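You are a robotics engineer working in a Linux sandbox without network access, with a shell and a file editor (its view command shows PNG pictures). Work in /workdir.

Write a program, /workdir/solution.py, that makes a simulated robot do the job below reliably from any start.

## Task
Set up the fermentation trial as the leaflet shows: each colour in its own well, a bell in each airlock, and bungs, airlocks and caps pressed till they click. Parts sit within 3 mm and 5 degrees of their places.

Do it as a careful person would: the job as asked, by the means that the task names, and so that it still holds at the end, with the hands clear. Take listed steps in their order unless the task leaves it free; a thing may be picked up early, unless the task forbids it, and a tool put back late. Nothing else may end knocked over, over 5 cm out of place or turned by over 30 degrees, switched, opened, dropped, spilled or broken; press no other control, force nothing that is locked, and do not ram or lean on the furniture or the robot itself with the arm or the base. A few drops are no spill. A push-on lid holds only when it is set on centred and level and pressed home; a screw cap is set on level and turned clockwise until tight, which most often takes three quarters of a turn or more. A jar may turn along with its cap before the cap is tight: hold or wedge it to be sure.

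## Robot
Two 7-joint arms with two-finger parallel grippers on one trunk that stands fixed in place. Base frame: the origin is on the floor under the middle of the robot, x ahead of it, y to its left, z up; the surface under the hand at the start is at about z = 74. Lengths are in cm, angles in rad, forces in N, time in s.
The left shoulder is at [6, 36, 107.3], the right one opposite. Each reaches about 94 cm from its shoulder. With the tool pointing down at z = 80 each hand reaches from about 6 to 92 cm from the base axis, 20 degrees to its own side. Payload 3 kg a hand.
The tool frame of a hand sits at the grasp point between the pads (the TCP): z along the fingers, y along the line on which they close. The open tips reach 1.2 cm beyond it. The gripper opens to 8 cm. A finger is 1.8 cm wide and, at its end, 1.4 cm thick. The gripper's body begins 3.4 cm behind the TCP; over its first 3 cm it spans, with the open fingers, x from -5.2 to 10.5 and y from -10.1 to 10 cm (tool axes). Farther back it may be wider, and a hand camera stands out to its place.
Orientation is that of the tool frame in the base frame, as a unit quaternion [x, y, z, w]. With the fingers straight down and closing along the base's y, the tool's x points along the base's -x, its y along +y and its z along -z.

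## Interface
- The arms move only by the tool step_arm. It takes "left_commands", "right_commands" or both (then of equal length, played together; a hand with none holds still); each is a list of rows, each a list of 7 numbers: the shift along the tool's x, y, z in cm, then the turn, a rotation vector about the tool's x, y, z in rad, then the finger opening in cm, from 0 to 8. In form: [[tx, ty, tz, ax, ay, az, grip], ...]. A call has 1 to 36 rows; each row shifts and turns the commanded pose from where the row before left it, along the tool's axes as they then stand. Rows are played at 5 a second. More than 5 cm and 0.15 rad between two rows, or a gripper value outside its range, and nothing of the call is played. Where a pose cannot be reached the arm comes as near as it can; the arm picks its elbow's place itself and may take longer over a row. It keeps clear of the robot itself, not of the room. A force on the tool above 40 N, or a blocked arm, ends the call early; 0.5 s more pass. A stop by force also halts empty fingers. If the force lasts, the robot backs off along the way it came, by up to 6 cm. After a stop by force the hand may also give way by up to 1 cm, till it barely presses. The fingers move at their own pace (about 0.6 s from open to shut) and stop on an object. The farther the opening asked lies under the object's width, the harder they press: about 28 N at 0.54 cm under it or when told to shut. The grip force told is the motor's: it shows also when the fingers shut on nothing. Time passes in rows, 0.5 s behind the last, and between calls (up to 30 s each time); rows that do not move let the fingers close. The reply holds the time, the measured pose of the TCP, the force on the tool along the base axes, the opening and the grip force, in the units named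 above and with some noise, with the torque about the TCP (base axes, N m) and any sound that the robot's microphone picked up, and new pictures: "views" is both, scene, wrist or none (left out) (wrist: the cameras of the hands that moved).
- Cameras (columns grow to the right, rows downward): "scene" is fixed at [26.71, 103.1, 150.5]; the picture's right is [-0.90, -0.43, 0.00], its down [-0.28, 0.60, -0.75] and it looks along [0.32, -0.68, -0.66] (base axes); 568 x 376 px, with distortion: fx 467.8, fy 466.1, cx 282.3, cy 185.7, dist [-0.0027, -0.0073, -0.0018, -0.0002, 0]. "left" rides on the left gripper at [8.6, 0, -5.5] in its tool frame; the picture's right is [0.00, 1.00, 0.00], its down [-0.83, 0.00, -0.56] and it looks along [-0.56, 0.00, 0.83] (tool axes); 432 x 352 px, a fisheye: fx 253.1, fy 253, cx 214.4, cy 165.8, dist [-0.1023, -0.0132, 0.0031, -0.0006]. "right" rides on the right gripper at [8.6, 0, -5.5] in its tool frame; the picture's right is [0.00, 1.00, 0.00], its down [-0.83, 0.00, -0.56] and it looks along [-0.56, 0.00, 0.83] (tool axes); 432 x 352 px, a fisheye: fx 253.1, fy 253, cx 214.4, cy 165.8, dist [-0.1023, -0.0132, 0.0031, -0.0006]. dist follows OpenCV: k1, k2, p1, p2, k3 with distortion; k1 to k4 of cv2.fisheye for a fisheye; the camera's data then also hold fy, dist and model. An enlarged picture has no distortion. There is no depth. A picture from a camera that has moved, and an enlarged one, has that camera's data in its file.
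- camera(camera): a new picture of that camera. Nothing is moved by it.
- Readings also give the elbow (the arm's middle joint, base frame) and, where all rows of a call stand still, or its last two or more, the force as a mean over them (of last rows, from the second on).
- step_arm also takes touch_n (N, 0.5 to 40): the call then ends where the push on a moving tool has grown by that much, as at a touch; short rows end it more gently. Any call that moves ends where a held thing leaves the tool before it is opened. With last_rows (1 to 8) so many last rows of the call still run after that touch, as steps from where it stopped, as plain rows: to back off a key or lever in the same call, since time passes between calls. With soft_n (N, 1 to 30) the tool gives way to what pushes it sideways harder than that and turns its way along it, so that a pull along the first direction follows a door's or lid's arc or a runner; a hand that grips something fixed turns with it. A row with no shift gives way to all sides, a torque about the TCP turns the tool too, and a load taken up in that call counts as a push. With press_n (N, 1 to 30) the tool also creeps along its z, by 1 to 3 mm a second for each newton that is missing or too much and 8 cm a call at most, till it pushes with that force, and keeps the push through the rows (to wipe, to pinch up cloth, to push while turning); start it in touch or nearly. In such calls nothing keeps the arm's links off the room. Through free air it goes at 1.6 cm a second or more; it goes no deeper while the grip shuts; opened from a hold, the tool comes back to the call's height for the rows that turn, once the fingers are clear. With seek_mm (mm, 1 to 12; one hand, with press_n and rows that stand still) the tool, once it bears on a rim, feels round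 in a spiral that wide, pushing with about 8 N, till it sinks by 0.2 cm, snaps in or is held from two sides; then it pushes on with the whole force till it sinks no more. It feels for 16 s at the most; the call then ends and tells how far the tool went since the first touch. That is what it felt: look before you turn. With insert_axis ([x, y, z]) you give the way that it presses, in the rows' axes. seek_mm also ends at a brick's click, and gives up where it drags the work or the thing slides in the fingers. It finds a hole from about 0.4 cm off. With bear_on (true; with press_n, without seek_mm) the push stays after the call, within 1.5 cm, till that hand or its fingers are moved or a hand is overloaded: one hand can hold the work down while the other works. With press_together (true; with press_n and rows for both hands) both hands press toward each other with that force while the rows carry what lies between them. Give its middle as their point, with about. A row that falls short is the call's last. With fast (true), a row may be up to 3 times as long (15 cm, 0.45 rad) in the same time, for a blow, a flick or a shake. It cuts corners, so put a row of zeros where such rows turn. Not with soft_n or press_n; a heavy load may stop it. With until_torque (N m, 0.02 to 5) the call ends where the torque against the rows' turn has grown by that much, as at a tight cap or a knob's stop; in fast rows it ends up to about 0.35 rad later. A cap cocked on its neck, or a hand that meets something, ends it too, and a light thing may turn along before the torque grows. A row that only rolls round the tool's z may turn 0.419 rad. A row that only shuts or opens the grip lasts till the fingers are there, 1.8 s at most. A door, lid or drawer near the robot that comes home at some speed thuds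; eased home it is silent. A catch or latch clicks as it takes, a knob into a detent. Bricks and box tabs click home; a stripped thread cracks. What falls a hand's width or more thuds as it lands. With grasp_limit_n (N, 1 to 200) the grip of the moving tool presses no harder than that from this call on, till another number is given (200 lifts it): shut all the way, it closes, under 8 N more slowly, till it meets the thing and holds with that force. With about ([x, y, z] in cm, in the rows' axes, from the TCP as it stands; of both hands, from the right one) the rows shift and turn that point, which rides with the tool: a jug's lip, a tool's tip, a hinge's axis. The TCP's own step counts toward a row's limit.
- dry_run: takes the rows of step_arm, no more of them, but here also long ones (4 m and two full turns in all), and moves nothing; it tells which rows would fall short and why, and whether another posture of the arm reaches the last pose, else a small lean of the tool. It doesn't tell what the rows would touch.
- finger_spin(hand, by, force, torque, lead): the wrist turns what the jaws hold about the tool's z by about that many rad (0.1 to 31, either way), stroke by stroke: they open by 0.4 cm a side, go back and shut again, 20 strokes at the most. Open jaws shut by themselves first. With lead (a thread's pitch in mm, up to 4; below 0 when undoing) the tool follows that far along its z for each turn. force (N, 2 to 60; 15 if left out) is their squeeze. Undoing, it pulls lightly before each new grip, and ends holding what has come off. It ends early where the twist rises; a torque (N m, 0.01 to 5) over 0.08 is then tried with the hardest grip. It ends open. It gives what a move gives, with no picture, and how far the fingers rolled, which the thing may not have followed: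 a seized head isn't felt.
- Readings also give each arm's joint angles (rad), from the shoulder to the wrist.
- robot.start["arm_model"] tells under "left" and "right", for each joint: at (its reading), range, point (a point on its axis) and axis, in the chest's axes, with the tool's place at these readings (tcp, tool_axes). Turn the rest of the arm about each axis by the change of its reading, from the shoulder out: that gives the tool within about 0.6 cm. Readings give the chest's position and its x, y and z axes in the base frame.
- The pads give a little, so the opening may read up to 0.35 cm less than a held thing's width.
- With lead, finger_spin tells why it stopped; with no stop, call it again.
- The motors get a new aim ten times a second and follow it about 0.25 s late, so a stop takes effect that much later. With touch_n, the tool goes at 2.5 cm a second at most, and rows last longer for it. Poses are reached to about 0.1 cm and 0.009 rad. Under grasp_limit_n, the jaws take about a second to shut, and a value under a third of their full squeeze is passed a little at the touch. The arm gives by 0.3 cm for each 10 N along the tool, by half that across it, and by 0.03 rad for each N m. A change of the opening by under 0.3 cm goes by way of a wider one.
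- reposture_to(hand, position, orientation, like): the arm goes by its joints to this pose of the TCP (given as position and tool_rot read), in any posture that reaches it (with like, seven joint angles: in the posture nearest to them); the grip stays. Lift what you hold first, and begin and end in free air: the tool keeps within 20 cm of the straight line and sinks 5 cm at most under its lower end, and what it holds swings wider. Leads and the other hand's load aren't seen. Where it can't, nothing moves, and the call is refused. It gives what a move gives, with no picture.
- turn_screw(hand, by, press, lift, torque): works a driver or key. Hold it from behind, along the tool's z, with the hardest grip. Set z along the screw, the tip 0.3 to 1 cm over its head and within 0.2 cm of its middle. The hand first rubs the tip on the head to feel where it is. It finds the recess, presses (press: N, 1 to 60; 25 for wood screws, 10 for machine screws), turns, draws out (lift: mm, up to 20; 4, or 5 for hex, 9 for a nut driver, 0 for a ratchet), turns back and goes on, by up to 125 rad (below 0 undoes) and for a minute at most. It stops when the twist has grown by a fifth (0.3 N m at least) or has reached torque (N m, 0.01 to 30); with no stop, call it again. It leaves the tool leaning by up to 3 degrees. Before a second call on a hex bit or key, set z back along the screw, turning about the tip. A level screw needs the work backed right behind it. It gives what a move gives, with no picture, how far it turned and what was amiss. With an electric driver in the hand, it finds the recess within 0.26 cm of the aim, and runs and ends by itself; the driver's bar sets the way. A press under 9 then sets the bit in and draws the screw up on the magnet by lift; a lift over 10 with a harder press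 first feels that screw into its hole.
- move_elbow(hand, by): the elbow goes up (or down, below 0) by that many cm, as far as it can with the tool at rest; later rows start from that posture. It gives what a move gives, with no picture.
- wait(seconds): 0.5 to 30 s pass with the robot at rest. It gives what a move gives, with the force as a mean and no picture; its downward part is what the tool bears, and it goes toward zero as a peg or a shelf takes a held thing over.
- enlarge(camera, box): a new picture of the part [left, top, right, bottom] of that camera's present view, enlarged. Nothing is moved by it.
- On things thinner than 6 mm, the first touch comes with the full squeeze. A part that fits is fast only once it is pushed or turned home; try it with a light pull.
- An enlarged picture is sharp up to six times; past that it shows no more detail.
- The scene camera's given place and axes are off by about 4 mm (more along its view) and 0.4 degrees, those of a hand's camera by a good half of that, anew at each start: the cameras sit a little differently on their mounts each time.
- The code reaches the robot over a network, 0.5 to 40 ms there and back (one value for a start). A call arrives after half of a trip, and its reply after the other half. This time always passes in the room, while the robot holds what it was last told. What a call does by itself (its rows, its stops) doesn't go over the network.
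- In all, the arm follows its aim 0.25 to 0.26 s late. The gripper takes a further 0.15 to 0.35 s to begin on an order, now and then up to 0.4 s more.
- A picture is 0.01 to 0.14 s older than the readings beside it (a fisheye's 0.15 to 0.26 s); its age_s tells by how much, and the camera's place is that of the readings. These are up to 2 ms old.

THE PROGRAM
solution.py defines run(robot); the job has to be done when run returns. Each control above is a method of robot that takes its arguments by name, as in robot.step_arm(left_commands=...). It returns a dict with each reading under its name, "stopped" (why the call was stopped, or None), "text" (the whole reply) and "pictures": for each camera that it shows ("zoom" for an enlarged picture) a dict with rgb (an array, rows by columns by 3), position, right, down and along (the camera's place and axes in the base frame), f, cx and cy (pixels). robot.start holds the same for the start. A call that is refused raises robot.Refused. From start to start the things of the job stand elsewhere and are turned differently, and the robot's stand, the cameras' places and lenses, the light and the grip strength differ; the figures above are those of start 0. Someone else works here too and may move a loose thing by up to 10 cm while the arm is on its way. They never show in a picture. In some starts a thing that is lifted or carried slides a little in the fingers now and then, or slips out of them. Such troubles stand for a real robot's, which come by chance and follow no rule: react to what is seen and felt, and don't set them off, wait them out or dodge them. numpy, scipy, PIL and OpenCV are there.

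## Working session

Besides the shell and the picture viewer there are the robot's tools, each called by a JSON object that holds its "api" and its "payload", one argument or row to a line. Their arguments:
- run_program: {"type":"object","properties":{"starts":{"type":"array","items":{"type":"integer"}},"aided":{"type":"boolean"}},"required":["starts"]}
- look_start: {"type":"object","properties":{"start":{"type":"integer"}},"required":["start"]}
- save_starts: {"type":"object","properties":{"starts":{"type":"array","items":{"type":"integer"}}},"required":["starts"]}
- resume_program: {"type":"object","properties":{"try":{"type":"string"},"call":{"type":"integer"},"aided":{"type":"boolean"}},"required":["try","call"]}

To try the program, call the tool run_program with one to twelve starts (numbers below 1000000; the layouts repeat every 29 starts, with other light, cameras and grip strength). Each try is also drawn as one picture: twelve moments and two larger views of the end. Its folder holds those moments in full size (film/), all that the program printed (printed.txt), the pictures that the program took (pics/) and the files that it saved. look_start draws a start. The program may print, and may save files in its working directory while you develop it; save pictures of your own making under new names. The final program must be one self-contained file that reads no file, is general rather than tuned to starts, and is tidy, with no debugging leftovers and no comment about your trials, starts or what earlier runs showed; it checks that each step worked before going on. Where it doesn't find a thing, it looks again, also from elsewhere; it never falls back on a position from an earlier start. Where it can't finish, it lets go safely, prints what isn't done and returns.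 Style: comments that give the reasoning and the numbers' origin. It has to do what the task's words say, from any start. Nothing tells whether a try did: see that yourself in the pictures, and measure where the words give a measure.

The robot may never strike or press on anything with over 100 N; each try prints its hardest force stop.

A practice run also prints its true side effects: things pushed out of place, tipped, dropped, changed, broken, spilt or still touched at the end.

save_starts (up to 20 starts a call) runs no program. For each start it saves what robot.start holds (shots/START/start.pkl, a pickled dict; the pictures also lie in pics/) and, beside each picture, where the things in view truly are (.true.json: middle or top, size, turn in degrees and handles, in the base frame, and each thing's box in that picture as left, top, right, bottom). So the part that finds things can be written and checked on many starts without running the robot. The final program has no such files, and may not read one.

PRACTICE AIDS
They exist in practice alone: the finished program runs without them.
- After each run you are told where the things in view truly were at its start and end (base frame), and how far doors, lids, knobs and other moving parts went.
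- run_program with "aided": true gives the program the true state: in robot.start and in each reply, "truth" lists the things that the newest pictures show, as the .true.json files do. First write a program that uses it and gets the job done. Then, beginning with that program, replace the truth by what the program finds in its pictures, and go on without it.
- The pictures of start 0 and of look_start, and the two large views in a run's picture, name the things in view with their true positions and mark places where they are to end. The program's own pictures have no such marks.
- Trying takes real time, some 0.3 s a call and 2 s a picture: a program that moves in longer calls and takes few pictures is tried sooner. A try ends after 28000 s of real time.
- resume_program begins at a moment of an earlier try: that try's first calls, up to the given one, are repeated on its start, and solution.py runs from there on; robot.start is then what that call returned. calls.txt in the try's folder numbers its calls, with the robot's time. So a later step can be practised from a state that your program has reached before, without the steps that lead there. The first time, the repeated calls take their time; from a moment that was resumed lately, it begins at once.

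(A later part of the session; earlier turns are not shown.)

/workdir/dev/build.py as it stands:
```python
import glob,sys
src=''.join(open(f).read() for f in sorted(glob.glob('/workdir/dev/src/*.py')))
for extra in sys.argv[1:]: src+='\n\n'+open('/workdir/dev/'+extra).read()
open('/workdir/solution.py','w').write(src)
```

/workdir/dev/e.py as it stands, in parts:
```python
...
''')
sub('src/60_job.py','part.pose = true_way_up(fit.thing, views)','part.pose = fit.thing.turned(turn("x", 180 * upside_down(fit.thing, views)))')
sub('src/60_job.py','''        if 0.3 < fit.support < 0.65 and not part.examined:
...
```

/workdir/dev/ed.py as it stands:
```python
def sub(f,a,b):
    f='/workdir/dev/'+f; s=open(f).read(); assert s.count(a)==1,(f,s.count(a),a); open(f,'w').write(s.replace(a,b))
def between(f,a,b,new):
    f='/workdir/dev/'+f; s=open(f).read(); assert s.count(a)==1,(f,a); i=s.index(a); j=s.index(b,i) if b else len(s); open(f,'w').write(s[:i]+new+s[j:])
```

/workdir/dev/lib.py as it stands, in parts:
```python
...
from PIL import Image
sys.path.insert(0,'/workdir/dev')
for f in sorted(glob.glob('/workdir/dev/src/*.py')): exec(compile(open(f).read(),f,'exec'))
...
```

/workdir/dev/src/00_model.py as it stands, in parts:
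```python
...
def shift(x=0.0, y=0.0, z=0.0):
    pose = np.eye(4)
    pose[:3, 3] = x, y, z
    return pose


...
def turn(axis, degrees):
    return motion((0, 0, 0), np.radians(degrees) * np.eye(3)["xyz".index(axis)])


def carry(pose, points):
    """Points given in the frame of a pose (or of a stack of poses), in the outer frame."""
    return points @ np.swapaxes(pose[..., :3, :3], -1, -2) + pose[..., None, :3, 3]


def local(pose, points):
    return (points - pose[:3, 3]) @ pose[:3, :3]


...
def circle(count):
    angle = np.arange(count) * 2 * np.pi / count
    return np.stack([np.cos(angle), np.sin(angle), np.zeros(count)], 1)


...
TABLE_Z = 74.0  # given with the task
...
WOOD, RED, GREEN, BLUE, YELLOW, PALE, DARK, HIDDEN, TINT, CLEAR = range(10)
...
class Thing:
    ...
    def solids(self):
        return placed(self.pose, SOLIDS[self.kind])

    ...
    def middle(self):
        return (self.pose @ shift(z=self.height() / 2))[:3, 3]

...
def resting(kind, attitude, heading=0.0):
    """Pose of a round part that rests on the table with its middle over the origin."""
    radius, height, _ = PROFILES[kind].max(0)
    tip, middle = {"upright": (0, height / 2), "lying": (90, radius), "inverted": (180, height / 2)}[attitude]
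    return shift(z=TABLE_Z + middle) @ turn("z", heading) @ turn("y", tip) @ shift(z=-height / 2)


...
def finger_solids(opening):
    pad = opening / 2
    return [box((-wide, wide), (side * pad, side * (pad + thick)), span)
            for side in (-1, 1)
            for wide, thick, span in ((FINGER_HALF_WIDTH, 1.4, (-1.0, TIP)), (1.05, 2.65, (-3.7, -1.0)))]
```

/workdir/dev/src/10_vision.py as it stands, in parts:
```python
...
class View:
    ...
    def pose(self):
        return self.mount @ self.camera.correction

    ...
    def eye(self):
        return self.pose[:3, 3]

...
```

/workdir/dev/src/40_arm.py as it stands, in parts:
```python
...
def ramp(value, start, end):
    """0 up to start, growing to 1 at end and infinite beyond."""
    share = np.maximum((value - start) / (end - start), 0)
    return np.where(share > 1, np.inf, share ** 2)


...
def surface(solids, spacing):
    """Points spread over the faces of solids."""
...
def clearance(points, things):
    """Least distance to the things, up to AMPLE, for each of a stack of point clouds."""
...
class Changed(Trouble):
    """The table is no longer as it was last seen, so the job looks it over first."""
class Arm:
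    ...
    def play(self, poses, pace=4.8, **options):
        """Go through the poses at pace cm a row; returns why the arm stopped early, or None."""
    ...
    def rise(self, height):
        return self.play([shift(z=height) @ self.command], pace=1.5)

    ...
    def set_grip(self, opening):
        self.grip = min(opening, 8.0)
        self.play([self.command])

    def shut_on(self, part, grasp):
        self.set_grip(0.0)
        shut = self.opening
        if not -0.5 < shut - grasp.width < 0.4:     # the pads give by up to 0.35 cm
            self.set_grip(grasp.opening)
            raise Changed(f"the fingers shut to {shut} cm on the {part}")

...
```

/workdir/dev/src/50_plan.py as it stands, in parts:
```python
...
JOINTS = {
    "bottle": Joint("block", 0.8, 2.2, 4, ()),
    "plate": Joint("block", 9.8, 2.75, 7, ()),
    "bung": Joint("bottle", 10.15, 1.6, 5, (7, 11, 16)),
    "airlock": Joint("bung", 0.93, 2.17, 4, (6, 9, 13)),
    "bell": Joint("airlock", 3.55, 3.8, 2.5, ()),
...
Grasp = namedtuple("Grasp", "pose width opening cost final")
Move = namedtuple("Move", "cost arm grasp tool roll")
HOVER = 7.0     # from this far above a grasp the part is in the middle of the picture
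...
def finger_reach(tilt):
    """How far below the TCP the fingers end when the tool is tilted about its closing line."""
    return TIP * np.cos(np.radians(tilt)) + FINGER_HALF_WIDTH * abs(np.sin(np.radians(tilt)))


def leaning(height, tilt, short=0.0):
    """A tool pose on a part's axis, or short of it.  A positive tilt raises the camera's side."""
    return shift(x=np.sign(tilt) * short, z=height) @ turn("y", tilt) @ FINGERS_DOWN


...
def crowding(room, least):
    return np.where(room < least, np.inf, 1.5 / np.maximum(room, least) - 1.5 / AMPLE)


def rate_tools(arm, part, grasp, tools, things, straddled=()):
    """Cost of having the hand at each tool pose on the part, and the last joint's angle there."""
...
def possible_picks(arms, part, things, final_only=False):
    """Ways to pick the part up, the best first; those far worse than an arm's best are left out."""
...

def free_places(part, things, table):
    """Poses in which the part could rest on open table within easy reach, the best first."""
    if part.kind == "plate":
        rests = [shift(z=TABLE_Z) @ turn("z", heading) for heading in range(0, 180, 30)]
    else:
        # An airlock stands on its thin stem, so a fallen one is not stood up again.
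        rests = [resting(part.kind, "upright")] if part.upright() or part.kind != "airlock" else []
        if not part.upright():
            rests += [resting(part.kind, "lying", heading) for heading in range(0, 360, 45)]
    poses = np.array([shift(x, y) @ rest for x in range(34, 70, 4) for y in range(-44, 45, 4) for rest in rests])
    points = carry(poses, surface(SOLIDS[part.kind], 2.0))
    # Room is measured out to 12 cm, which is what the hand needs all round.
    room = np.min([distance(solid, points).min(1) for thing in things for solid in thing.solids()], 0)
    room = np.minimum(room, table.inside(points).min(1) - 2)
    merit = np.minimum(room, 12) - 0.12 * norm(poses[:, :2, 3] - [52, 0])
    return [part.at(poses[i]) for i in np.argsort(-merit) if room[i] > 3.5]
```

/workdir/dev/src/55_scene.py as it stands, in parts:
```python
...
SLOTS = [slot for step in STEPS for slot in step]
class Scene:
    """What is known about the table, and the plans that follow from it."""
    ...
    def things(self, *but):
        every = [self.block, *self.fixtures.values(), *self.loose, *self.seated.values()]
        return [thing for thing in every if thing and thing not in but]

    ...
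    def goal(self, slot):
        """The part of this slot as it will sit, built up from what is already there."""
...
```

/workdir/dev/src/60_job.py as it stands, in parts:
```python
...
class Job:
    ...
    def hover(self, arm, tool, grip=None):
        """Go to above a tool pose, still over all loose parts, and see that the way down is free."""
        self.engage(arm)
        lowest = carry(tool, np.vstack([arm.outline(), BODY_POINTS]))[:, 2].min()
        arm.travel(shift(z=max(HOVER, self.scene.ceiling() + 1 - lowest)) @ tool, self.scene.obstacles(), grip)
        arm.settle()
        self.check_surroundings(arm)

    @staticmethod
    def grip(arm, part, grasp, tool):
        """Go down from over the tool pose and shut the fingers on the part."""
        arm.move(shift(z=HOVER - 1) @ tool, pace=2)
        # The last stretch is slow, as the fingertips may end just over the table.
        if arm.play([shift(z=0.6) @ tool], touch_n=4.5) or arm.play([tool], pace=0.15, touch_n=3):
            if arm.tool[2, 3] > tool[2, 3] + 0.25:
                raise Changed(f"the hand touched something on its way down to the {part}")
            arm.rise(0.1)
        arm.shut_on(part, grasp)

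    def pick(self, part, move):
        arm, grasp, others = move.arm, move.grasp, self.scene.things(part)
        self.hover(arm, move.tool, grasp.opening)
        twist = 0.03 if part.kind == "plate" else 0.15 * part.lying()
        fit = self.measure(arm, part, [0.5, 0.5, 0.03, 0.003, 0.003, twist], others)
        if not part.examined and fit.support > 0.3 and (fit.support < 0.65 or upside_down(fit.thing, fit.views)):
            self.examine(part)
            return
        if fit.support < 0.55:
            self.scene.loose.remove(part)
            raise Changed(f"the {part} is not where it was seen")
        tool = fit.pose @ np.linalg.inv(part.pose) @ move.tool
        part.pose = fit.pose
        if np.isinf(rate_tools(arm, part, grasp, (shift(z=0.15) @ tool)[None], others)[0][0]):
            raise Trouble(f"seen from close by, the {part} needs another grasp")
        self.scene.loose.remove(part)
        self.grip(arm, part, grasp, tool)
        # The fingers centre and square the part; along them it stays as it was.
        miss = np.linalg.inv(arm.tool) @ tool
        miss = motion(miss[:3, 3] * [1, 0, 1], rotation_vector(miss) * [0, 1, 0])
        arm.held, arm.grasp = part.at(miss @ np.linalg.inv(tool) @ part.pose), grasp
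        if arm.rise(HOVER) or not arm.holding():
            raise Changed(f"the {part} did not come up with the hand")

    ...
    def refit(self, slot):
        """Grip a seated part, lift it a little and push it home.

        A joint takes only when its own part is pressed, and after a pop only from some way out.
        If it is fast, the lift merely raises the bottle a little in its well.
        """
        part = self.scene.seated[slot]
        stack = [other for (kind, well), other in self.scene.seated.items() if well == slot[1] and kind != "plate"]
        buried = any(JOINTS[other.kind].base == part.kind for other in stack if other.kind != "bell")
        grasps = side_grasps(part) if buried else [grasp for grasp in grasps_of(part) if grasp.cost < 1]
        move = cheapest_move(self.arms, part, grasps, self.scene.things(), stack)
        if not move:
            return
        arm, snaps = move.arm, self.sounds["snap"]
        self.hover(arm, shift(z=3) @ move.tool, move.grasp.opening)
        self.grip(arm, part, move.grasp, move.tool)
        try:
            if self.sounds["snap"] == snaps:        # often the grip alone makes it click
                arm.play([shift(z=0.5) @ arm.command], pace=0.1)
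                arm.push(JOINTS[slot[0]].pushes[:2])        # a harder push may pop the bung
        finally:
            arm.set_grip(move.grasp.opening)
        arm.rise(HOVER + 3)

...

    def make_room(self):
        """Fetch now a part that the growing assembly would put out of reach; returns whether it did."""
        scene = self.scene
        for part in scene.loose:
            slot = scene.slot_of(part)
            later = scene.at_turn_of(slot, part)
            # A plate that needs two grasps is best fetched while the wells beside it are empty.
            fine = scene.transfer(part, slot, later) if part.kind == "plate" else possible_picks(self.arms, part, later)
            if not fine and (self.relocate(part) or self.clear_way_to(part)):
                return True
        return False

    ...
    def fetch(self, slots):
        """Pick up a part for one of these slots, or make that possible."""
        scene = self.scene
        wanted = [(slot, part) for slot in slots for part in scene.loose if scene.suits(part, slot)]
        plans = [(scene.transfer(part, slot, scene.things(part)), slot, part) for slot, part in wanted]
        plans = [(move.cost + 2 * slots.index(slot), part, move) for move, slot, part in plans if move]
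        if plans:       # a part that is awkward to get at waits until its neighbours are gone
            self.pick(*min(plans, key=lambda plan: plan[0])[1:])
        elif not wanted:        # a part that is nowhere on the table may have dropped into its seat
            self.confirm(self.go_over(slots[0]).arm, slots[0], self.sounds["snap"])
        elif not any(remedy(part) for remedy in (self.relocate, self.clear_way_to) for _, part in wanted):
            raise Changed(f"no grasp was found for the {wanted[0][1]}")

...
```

View /workdir/pics/s.png

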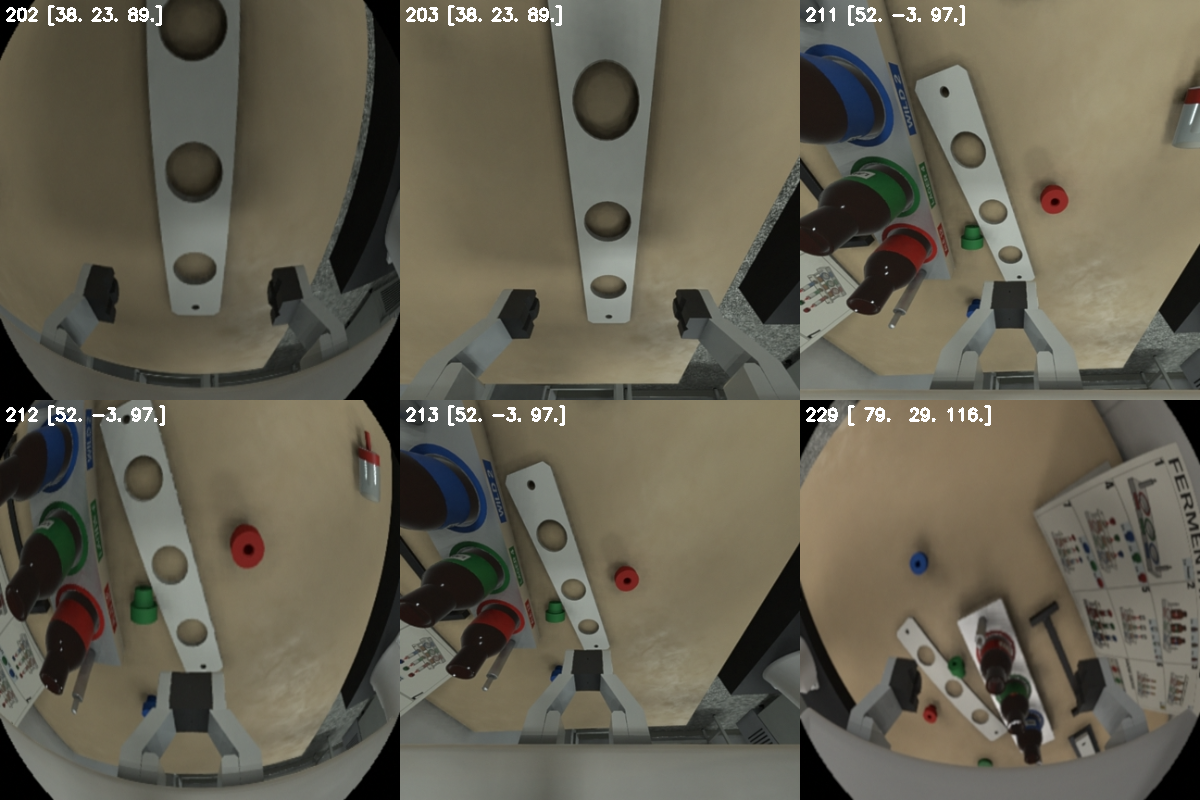

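```bash
cd /workdir/dev; python - <<'EOF'
import sys; sys.path.insert(0,'/workdir/dev')
from ed import *
sub('src/50_plan.py','''def free_places(part, things, table):''','''def way_out(arms, part, things, table):
    """A move that takes a part between the fingers in any direction, and a shift to more room; or None."""
    grasp = Grasp(np.eye(4), 0.0, 8.0, 0.0, False)
    tools = np.array([shift(*part.middle()[:2], TABLE_Z) @ turn("z", spin) @ leaning(0.3 + finger_reach(tilt), tilt, short)
                      for spin in range(0, 360, 6) for tilt in range(-60, 61, 10) for short in (0, 0.5)])
    # An airlock's whole length fits between the open fingers with 0.3 cm to spare.
    tools = tools[clearance(carry(tools, surface(finger_solids(grasp.opening), 0.6)), [part]) > 0.2]
    moves = [Move(cost, arm, grasp, tool, roll) for arm in arms if len(tools)
             for tool, cost, roll in zip(tools, *rate_tools(arm, part, grasp, tools, things)) if np.isfinite(cost)]
    slides = np.array([[shift(*far * way) for far in (2, 4, 6, 8, 10)] for way in circle(16)])
    points = surface(part.solids(), 1.0)
    for move in sorted(moves, key=lambda move: move.cost)[:5]:
        costs = [(rate_tools(move.arm, part, grasp, slide @ move.tool, things)[0]
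                  + crowding(clearance(carry(slide, points), things), 0.2)).sum()
                 + ramp(-table.inside(carry(slide[-1], points)).min(), -12, -4) for slide in slides]
        if np.isfinite(min(costs)):
            return move, slides[np.argmin(costs), -1]
    return None


def free_places(part, things, table):''')
f='src/60_job.py'
sub(f,'''    @staticmethod
    def grip(arm, part, grasp, tool):
        """Go down from over the tool pose and shut the fingers on the part."""
''','''    @staticmethod
    def reach_down(arm, part, tool):
        """Go down from over the tool pose until the part is between the fingers."""
''')
sub(f,'''            arm.rise(0.1)
        arm.shut_on(part, grasp)
''','''            arm.rise(0.1)
''')
sub(f,'''        self.grip(arm, part, grasp, tool)
''','''        self.reach_down(arm, part, tool)
        arm.shut_on(part, grasp)
''')
sub(f,'''        self.grip(arm, part, move.grasp, move.tool)
''','''        self.reach_down(arm, part, move.tool)
        arm.shut_on(part, move.grasp)
''')
sub(f,'''    def make_room(self):''','''    def slide_out(self, part):
        """Slide a part that no proper grasp fits to where it has more room; returns False if there is no way."""
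        plan = way_out(self.arms, part, self.scene.things(part), self.scene.table)
        if not plan:
            return False
        move, slide = plan
        arm = move.arm
        self.hover(arm, move.tool, move.grasp.opening)
        self.reach_down(arm, part, move.tool)
        try:
            arm.set_grip(0.0)
            arm.play([slide @ shift(z=0.1) @ arm.command], pace=0.5, touch_n=8)
        finally:
            arm.set_grip(move.grasp.opening)
        arm.rise(HOVER)
        raise Changed(f"the {part} had to be slid into the open")      # the fingers may have turned it

    def make_room(self):''')
sub(f,'''        elif not any(remedy(part) for remedy in (self.relocate, self.clear_way_to) for _, part in wanted):
''','''        elif not any(remedy(part) for remedy in (self.relocate, self.clear_way_to, self.slide_out)
                     for _, part in wanted):
''')
EOF
python build.py; python lint.py; cat lib.py | head -30; cat > t17.py <<'EOF'
from lib import *
import time,types
arms=[types.SimpleNamespace(side=s,roll=-0.8,name=n,held=None) for s,n in((1,'left'),(-1,'right'))]
class T:
    def inside(s,p): return np.minimum(np.minimum(p[...,0]-25,105-p[...,0]),np.minimum(p[...,1]+55,75-p[...,1])).clip(0)
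sc=Scene(arms); sc.table=T(); sc.block=Thing('block',pose=shift(68,3.9,74)@turn('z',-96)); sc.block.rings=(RED,GREEN,BLUE)
sc.fixtures['stand']=Thing('stand',pose=shift(79.5,1,74)@turn('z',-90))
sc.fixtures['leaflet']=Thing('leaflet',pose=shift(87,10,74)@turn('z',-90))
def fill(kinds):
    sc.seated={}
    for slot in SLOTS:
        if slot[0] in kinds: sc.seated[slot]=sc.goal(slot)
rng=np.random.default_rng(0)
order=list(JOINTS)
cases=[('bung',60.4,12.9,h) for h in (84,140)]
for kind in ('bung','airlock','bell','cap'):
    for i in range(7): cases.append((kind,None,None,rng.uniform(0,360)))
for kind,x,y,h in cases:
    fill(order[:order.index(kind)])
    rest=resting(kind,'lying' if kind!='cap' else 'upright',h)
    if x is None:
        along=rng.uniform(-15,15); gap=rng.uniform(0,1.5)
        ext=-local(sc.block.pose,surface(Thing(kind,RED,rest).solids(),.5)+sc.block.pose[:3,3]*[1,1,0])[:,1].min()
        ext=local(sc.block.pose,surface(Thing(kind,RED,rest).solids(),.5)+sc.block.pose[:3,3]*[1,1,0])[:,1].max()
        x,y,_=carry(sc.block.pose,np.array([[along,-4.4-ext-gap,0]]))[0]
    part=Thing(kind,RED if kind!='bell' else YELLOW,shift(x,y)@rest); sc.loose=[part]
    t=time.time(); picks=possible_picks(arms,part,sc.things(part)); t1=time.time()
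    w=way_out(arms,part,sc.things(part),sc.table)
    print(kind,round(x,1),round(y,1),round(h),'picks',len(picks),'way',w and (w[0].arm.name,round(w[0].cost,1),w[0].tool[:3,2].round(1),w[1][:2,3].round()),round(time.time()-t1,1))
EOF
python t17.py
```

```text
unused def run
returns lower
returns confirm
attrs never read set()
1328 123 tools = np.array([shift(*part.middle()[:2], TABLE_Z) @ turn("z", spin) @ leaning(0.3 + finger_reach(tilt), tilt, short)
2121 lines
import glob,pickle,sys,time,numpy as np
from PIL import Image
sys.path.insert(0,'/workdir/dev')
for f in sorted(glob.glob('/workdir/dev/src/*.py')): exec(compile(open(f).read(),f,'exec'))
from show import sheet
def tool_of(read,h): return motion(read[h+'_position'],Rotation.from_quat(read[h+'_tool_rot']).as_rotvec())
def load_views(run,cams=None,balance=True):
    S=pickle.load(open(f'/workdir/runs/{run}/shots.pkl','rb')); cams=cams or {'left':Camera(),'right':Camera()}
    V=[]
    for s in S:
        if s['cam']=='scene': V.append(None); continue
        v=View(s['pic'],cams[s['cam']],tool_of(s['read'],s['cam']),s['read'][s['cam']+'_opening']); v.shot=s; V.append(v)
    if balance:
        for c in cams.values():
            vs=[v for v in V if v and v.camera is c and v.fisheye]
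            if vs: c.balance(vs)
    return V
LC=np.array([(150,128,95),(255,0,0),(0,200,0),(0,0,255),(255,255,0),(230,230,230),(0,0,0),(90,0,90)],np.uint8)
def draw(view,things,others=(),k=1):
    im=np.clip(view.picture['rgb']*view.camera.gain,0,255).astype(np.uint8).copy()
    if k>1: im=cv2.resize(im,None,fx=k,fy=k,interpolation=cv2.INTER_CUBIC)
    for th in things:
        r=visible_edges(th,view,[o for o in others if o is not th])
        for u in view.project(r[:,:3]): cv2.circle(im,tuple(np.rint(((u+.5)*k-.5)*16).astype(int)),16,(255,255,0) if th.kind!='bell' else (255,0,255),-1,cv2.LINE_AA,4)
    return im
def yaw_of(p): return round(float(np.degrees(np.arctan2(p[1,0],p[0,0]))),2)
import json
def pic_views(run,first=0,n=12):
    """views rebuilt from a run's pics folder (hand empty and open)"""
    cams={'left':Camera(),'right':Camera()}; V=[]
bung 60.4 12.9 84 picks 0 way ('right', np.float64(0.5), array([ 0.2, -0. , -1. ]), array([-10.,   0.])) 2.9
bung 60.4 12.9 140 picks 25 way ('right', np.float64(0.6), array([ 0.3, -0. , -0.9]), array([-9.,  4.])) 2.6
bung 60.2 -0.9 229 picks 0 way ('right', np.float64(0.8), array([ 0.3, -0.1, -0.9]), array([-7.,  7.])) 2.8
bung 60.9 -1.0 97 picks 0 way ('right', np.float64(1.7), array([ 0.3, -0.1, -0.9]), array([-7.,  7.])) 2.9
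bung 61.7 15.6 15 picks 0 way ('right', np.float64(0.6), array([ 0.3, -0. , -0.9]), array([-10.,   0.])) 2.6
bung 61.2 3.8 6 picks 0 way ('right', np.float64(1.4), array([ 0.3, -0. , -0.9]), array([-9.,  4.])) 3.0
bung 60.2 5.1 293 picks 0 way ('right', np.float64(0.6), array([ 0.3, -0. , -0.9]), array([-7.,  7.])) 2.7
bung 59.6 -8.3 329 picks 0 way ('left', np.float64(0.8), array([ 0.3, -0. , -0.9]), array([-9., -4.])) 2.4
bung 61.0 2.5 218 picks 0 way ('right', np.float64(1.2), array([ 0.3, -0. , -0.9]), array([-7.,  7.])) 3.0
airlock 61.2 1.8 263 picks 0 way ('right', np.float64(1.7), array([ 0.3, -0. , -0.9]), array([-7.,  7.])) 2.5
airlock 59.1 8.1 196 picks 49 way ('right', np.float64(0.7), array([ 0.2, -0. , -1. ]), array([-10.,   0.])) 2.0
airlock 59.6 13.0 337 picks 0 way ('right', np.float64(0.5), array([ 0.3, -0. , -0.9]), array([-9.,  4.])) 2.1
airlock 60.5 17.2 294 picks 0 way ('right', np.float64(0.5), array([ 0.3, -0.1, -0.9]), array([-9.,  4.])) 1.8
airlock 58.5 -3.8 1 picks 0 way ('left', np.float64(0.6), array([ 0.2, -0. , -1. ]), array([-10.,   0.])) 2.0
airlock 58.6 -6.5 309 picks 0 way ('left', np.float64(0.6), array([ 0.2,  0. , -1. ]), array([-10.,   0.])) 2.0
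airlock 59.9 9.7 12 picks 0 way ('right', np.float64(0.6), array([ 0.3, -0. , -0.9]), array([-9.,  4.])) 2.0
bell 61.5 6.1 263 picks 0 way ('right', np.float64(1.3), array([ 0.3, -0. , -0.9]), array([-7.,  7.])) 4.0
bell 62.9 12.6 63 picks 0 way None 3.2
bell 61.8 7.4 311 picks 0 way ('right', np.float64(1.8), array([ 0.3, -0.1, -0.9]), array([-9.,  4.])) 3.9
bell 62.3 16.8 195 picks 6 way ('right', np.float64(0.9), array([ 0.3, -0. , -0.9]), array([-10.,   0.])) 2.4
bell 61.7 10.6 108 picks 0 way ('right', np.float64(0.9), array([ 0.3, -0. , -0.9]), array([-9.,  4.])) 3.1
bell 61.4 13.7 152 picks 5 way ('right', np.float64(0.6), array([ 0.3, -0. , -0.9]), array([-9.,  4.])) 3.0
bell 62.2 8.6 10 picks 0 way ('right', np.float64(2.5), array([ 0.8, -0.1, -0.6]), array([-7.,  7.])) 3.6
cap 59.8 0.9 45 picks 18 way ('right', np.float64(0.6), array([ 0.3, -0. , -0.9]), array([-7.,  7.])) 4.1
cap 60.3 6.5 241 picks 14 way ('right', np.float64(0.6), array([ 0.3, -0. , -0.9]), array([-7.,  7.])) 4.0
cap 60.9 4.6 233 picks 6 way ('right', np.float64(0.9), array([ 0.3, -0. , -0.9]), array([-7.,  7.])) 4.5
cap 59.7 1.1 222 picks 18 way ('right', np.float64(0.6), array([ 0.3, -0. , -0.9]), array([-7.,  7.])) 3.3
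cap 59.5 -8.7 138 picks 12 way ('left', np.float64(0.7), array([ 0.3,  0. , -0.9]), array([-9., -4.])) 3.5
cap 60.0 -3.0 359 picks 8 way ('right', np.float64(0.9), array([ 0.3, -0. , -0.9]), array([-7.,  7.])) 4.1
cap 60.3 3.8 353 picks 12 way ('right', np.float64(0.6), array([ 0.3, -0. , -0.9]), array([-7.,  7.])) 4.5
```

```bash
cd /workdir/dev; grep -n "way_out" -r src; sed -n '/^def way_out/,/^def /p' src/50_plan.py; awk 'length>120{print FILENAME": "FNR}' src/*.py
```

```text
src/50_plan.py:172:def way_out(arms, part, things, table):
src/60_job.py:464:        plan = way_out(self.arms, part, self.scene.things(part), self.scene.table)
def way_out(arms, part, things, table):
    """A move that takes a part between the fingers in any direction, and a shift to more room; or None."""
    grasp = Grasp(np.eye(4), 0.0, 8.0, 0.0, False)
    tools = np.array([shift(*part.middle()[:2], TABLE_Z) @ turn("z", spin) @ leaning(0.3 + finger_reach(tilt), tilt, short)
                      for spin in range(0, 360, 6) for tilt in range(-60, 61, 10) for short in (0, 0.5)])
    # An airlock's whole length fits between the open fingers with 0.3 cm to spare.
    tools = tools[clearance(carry(tools, surface(finger_solids(grasp.opening), 0.6)), [part]) > 0.2]
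    moves = [Move(cost, arm, grasp, tool, roll) for arm in arms if len(tools)
             for tool, cost, roll in zip(tools, *rate_tools(arm, part, grasp, tools, things)) if np.isfinite(cost)]
    slides = np.array([[shift(*far * way) for far in (2, 4, 6, 8, 10)] for way in circle(16)])
    points = surface(part.solids(), 1.0)
    for move in sorted(moves, key=lambda move: move.cost)[:5]:
        costs = [(rate_tools(move.arm, part, grasp, slide @ move.tool, things)[0]
                  + crowding(clearance(carry(slide, points), things), 0.2)).sum()
                 + ramp(-table.inside(carry(slide[-1], points)).min(), -12, -4) for slide in slides]
        if np.isfinite(min(costs)):
            return move, slides[np.argmin(costs), -1]
    return None


def free_places(part, things, table):
src/50_plan.py: 175
```

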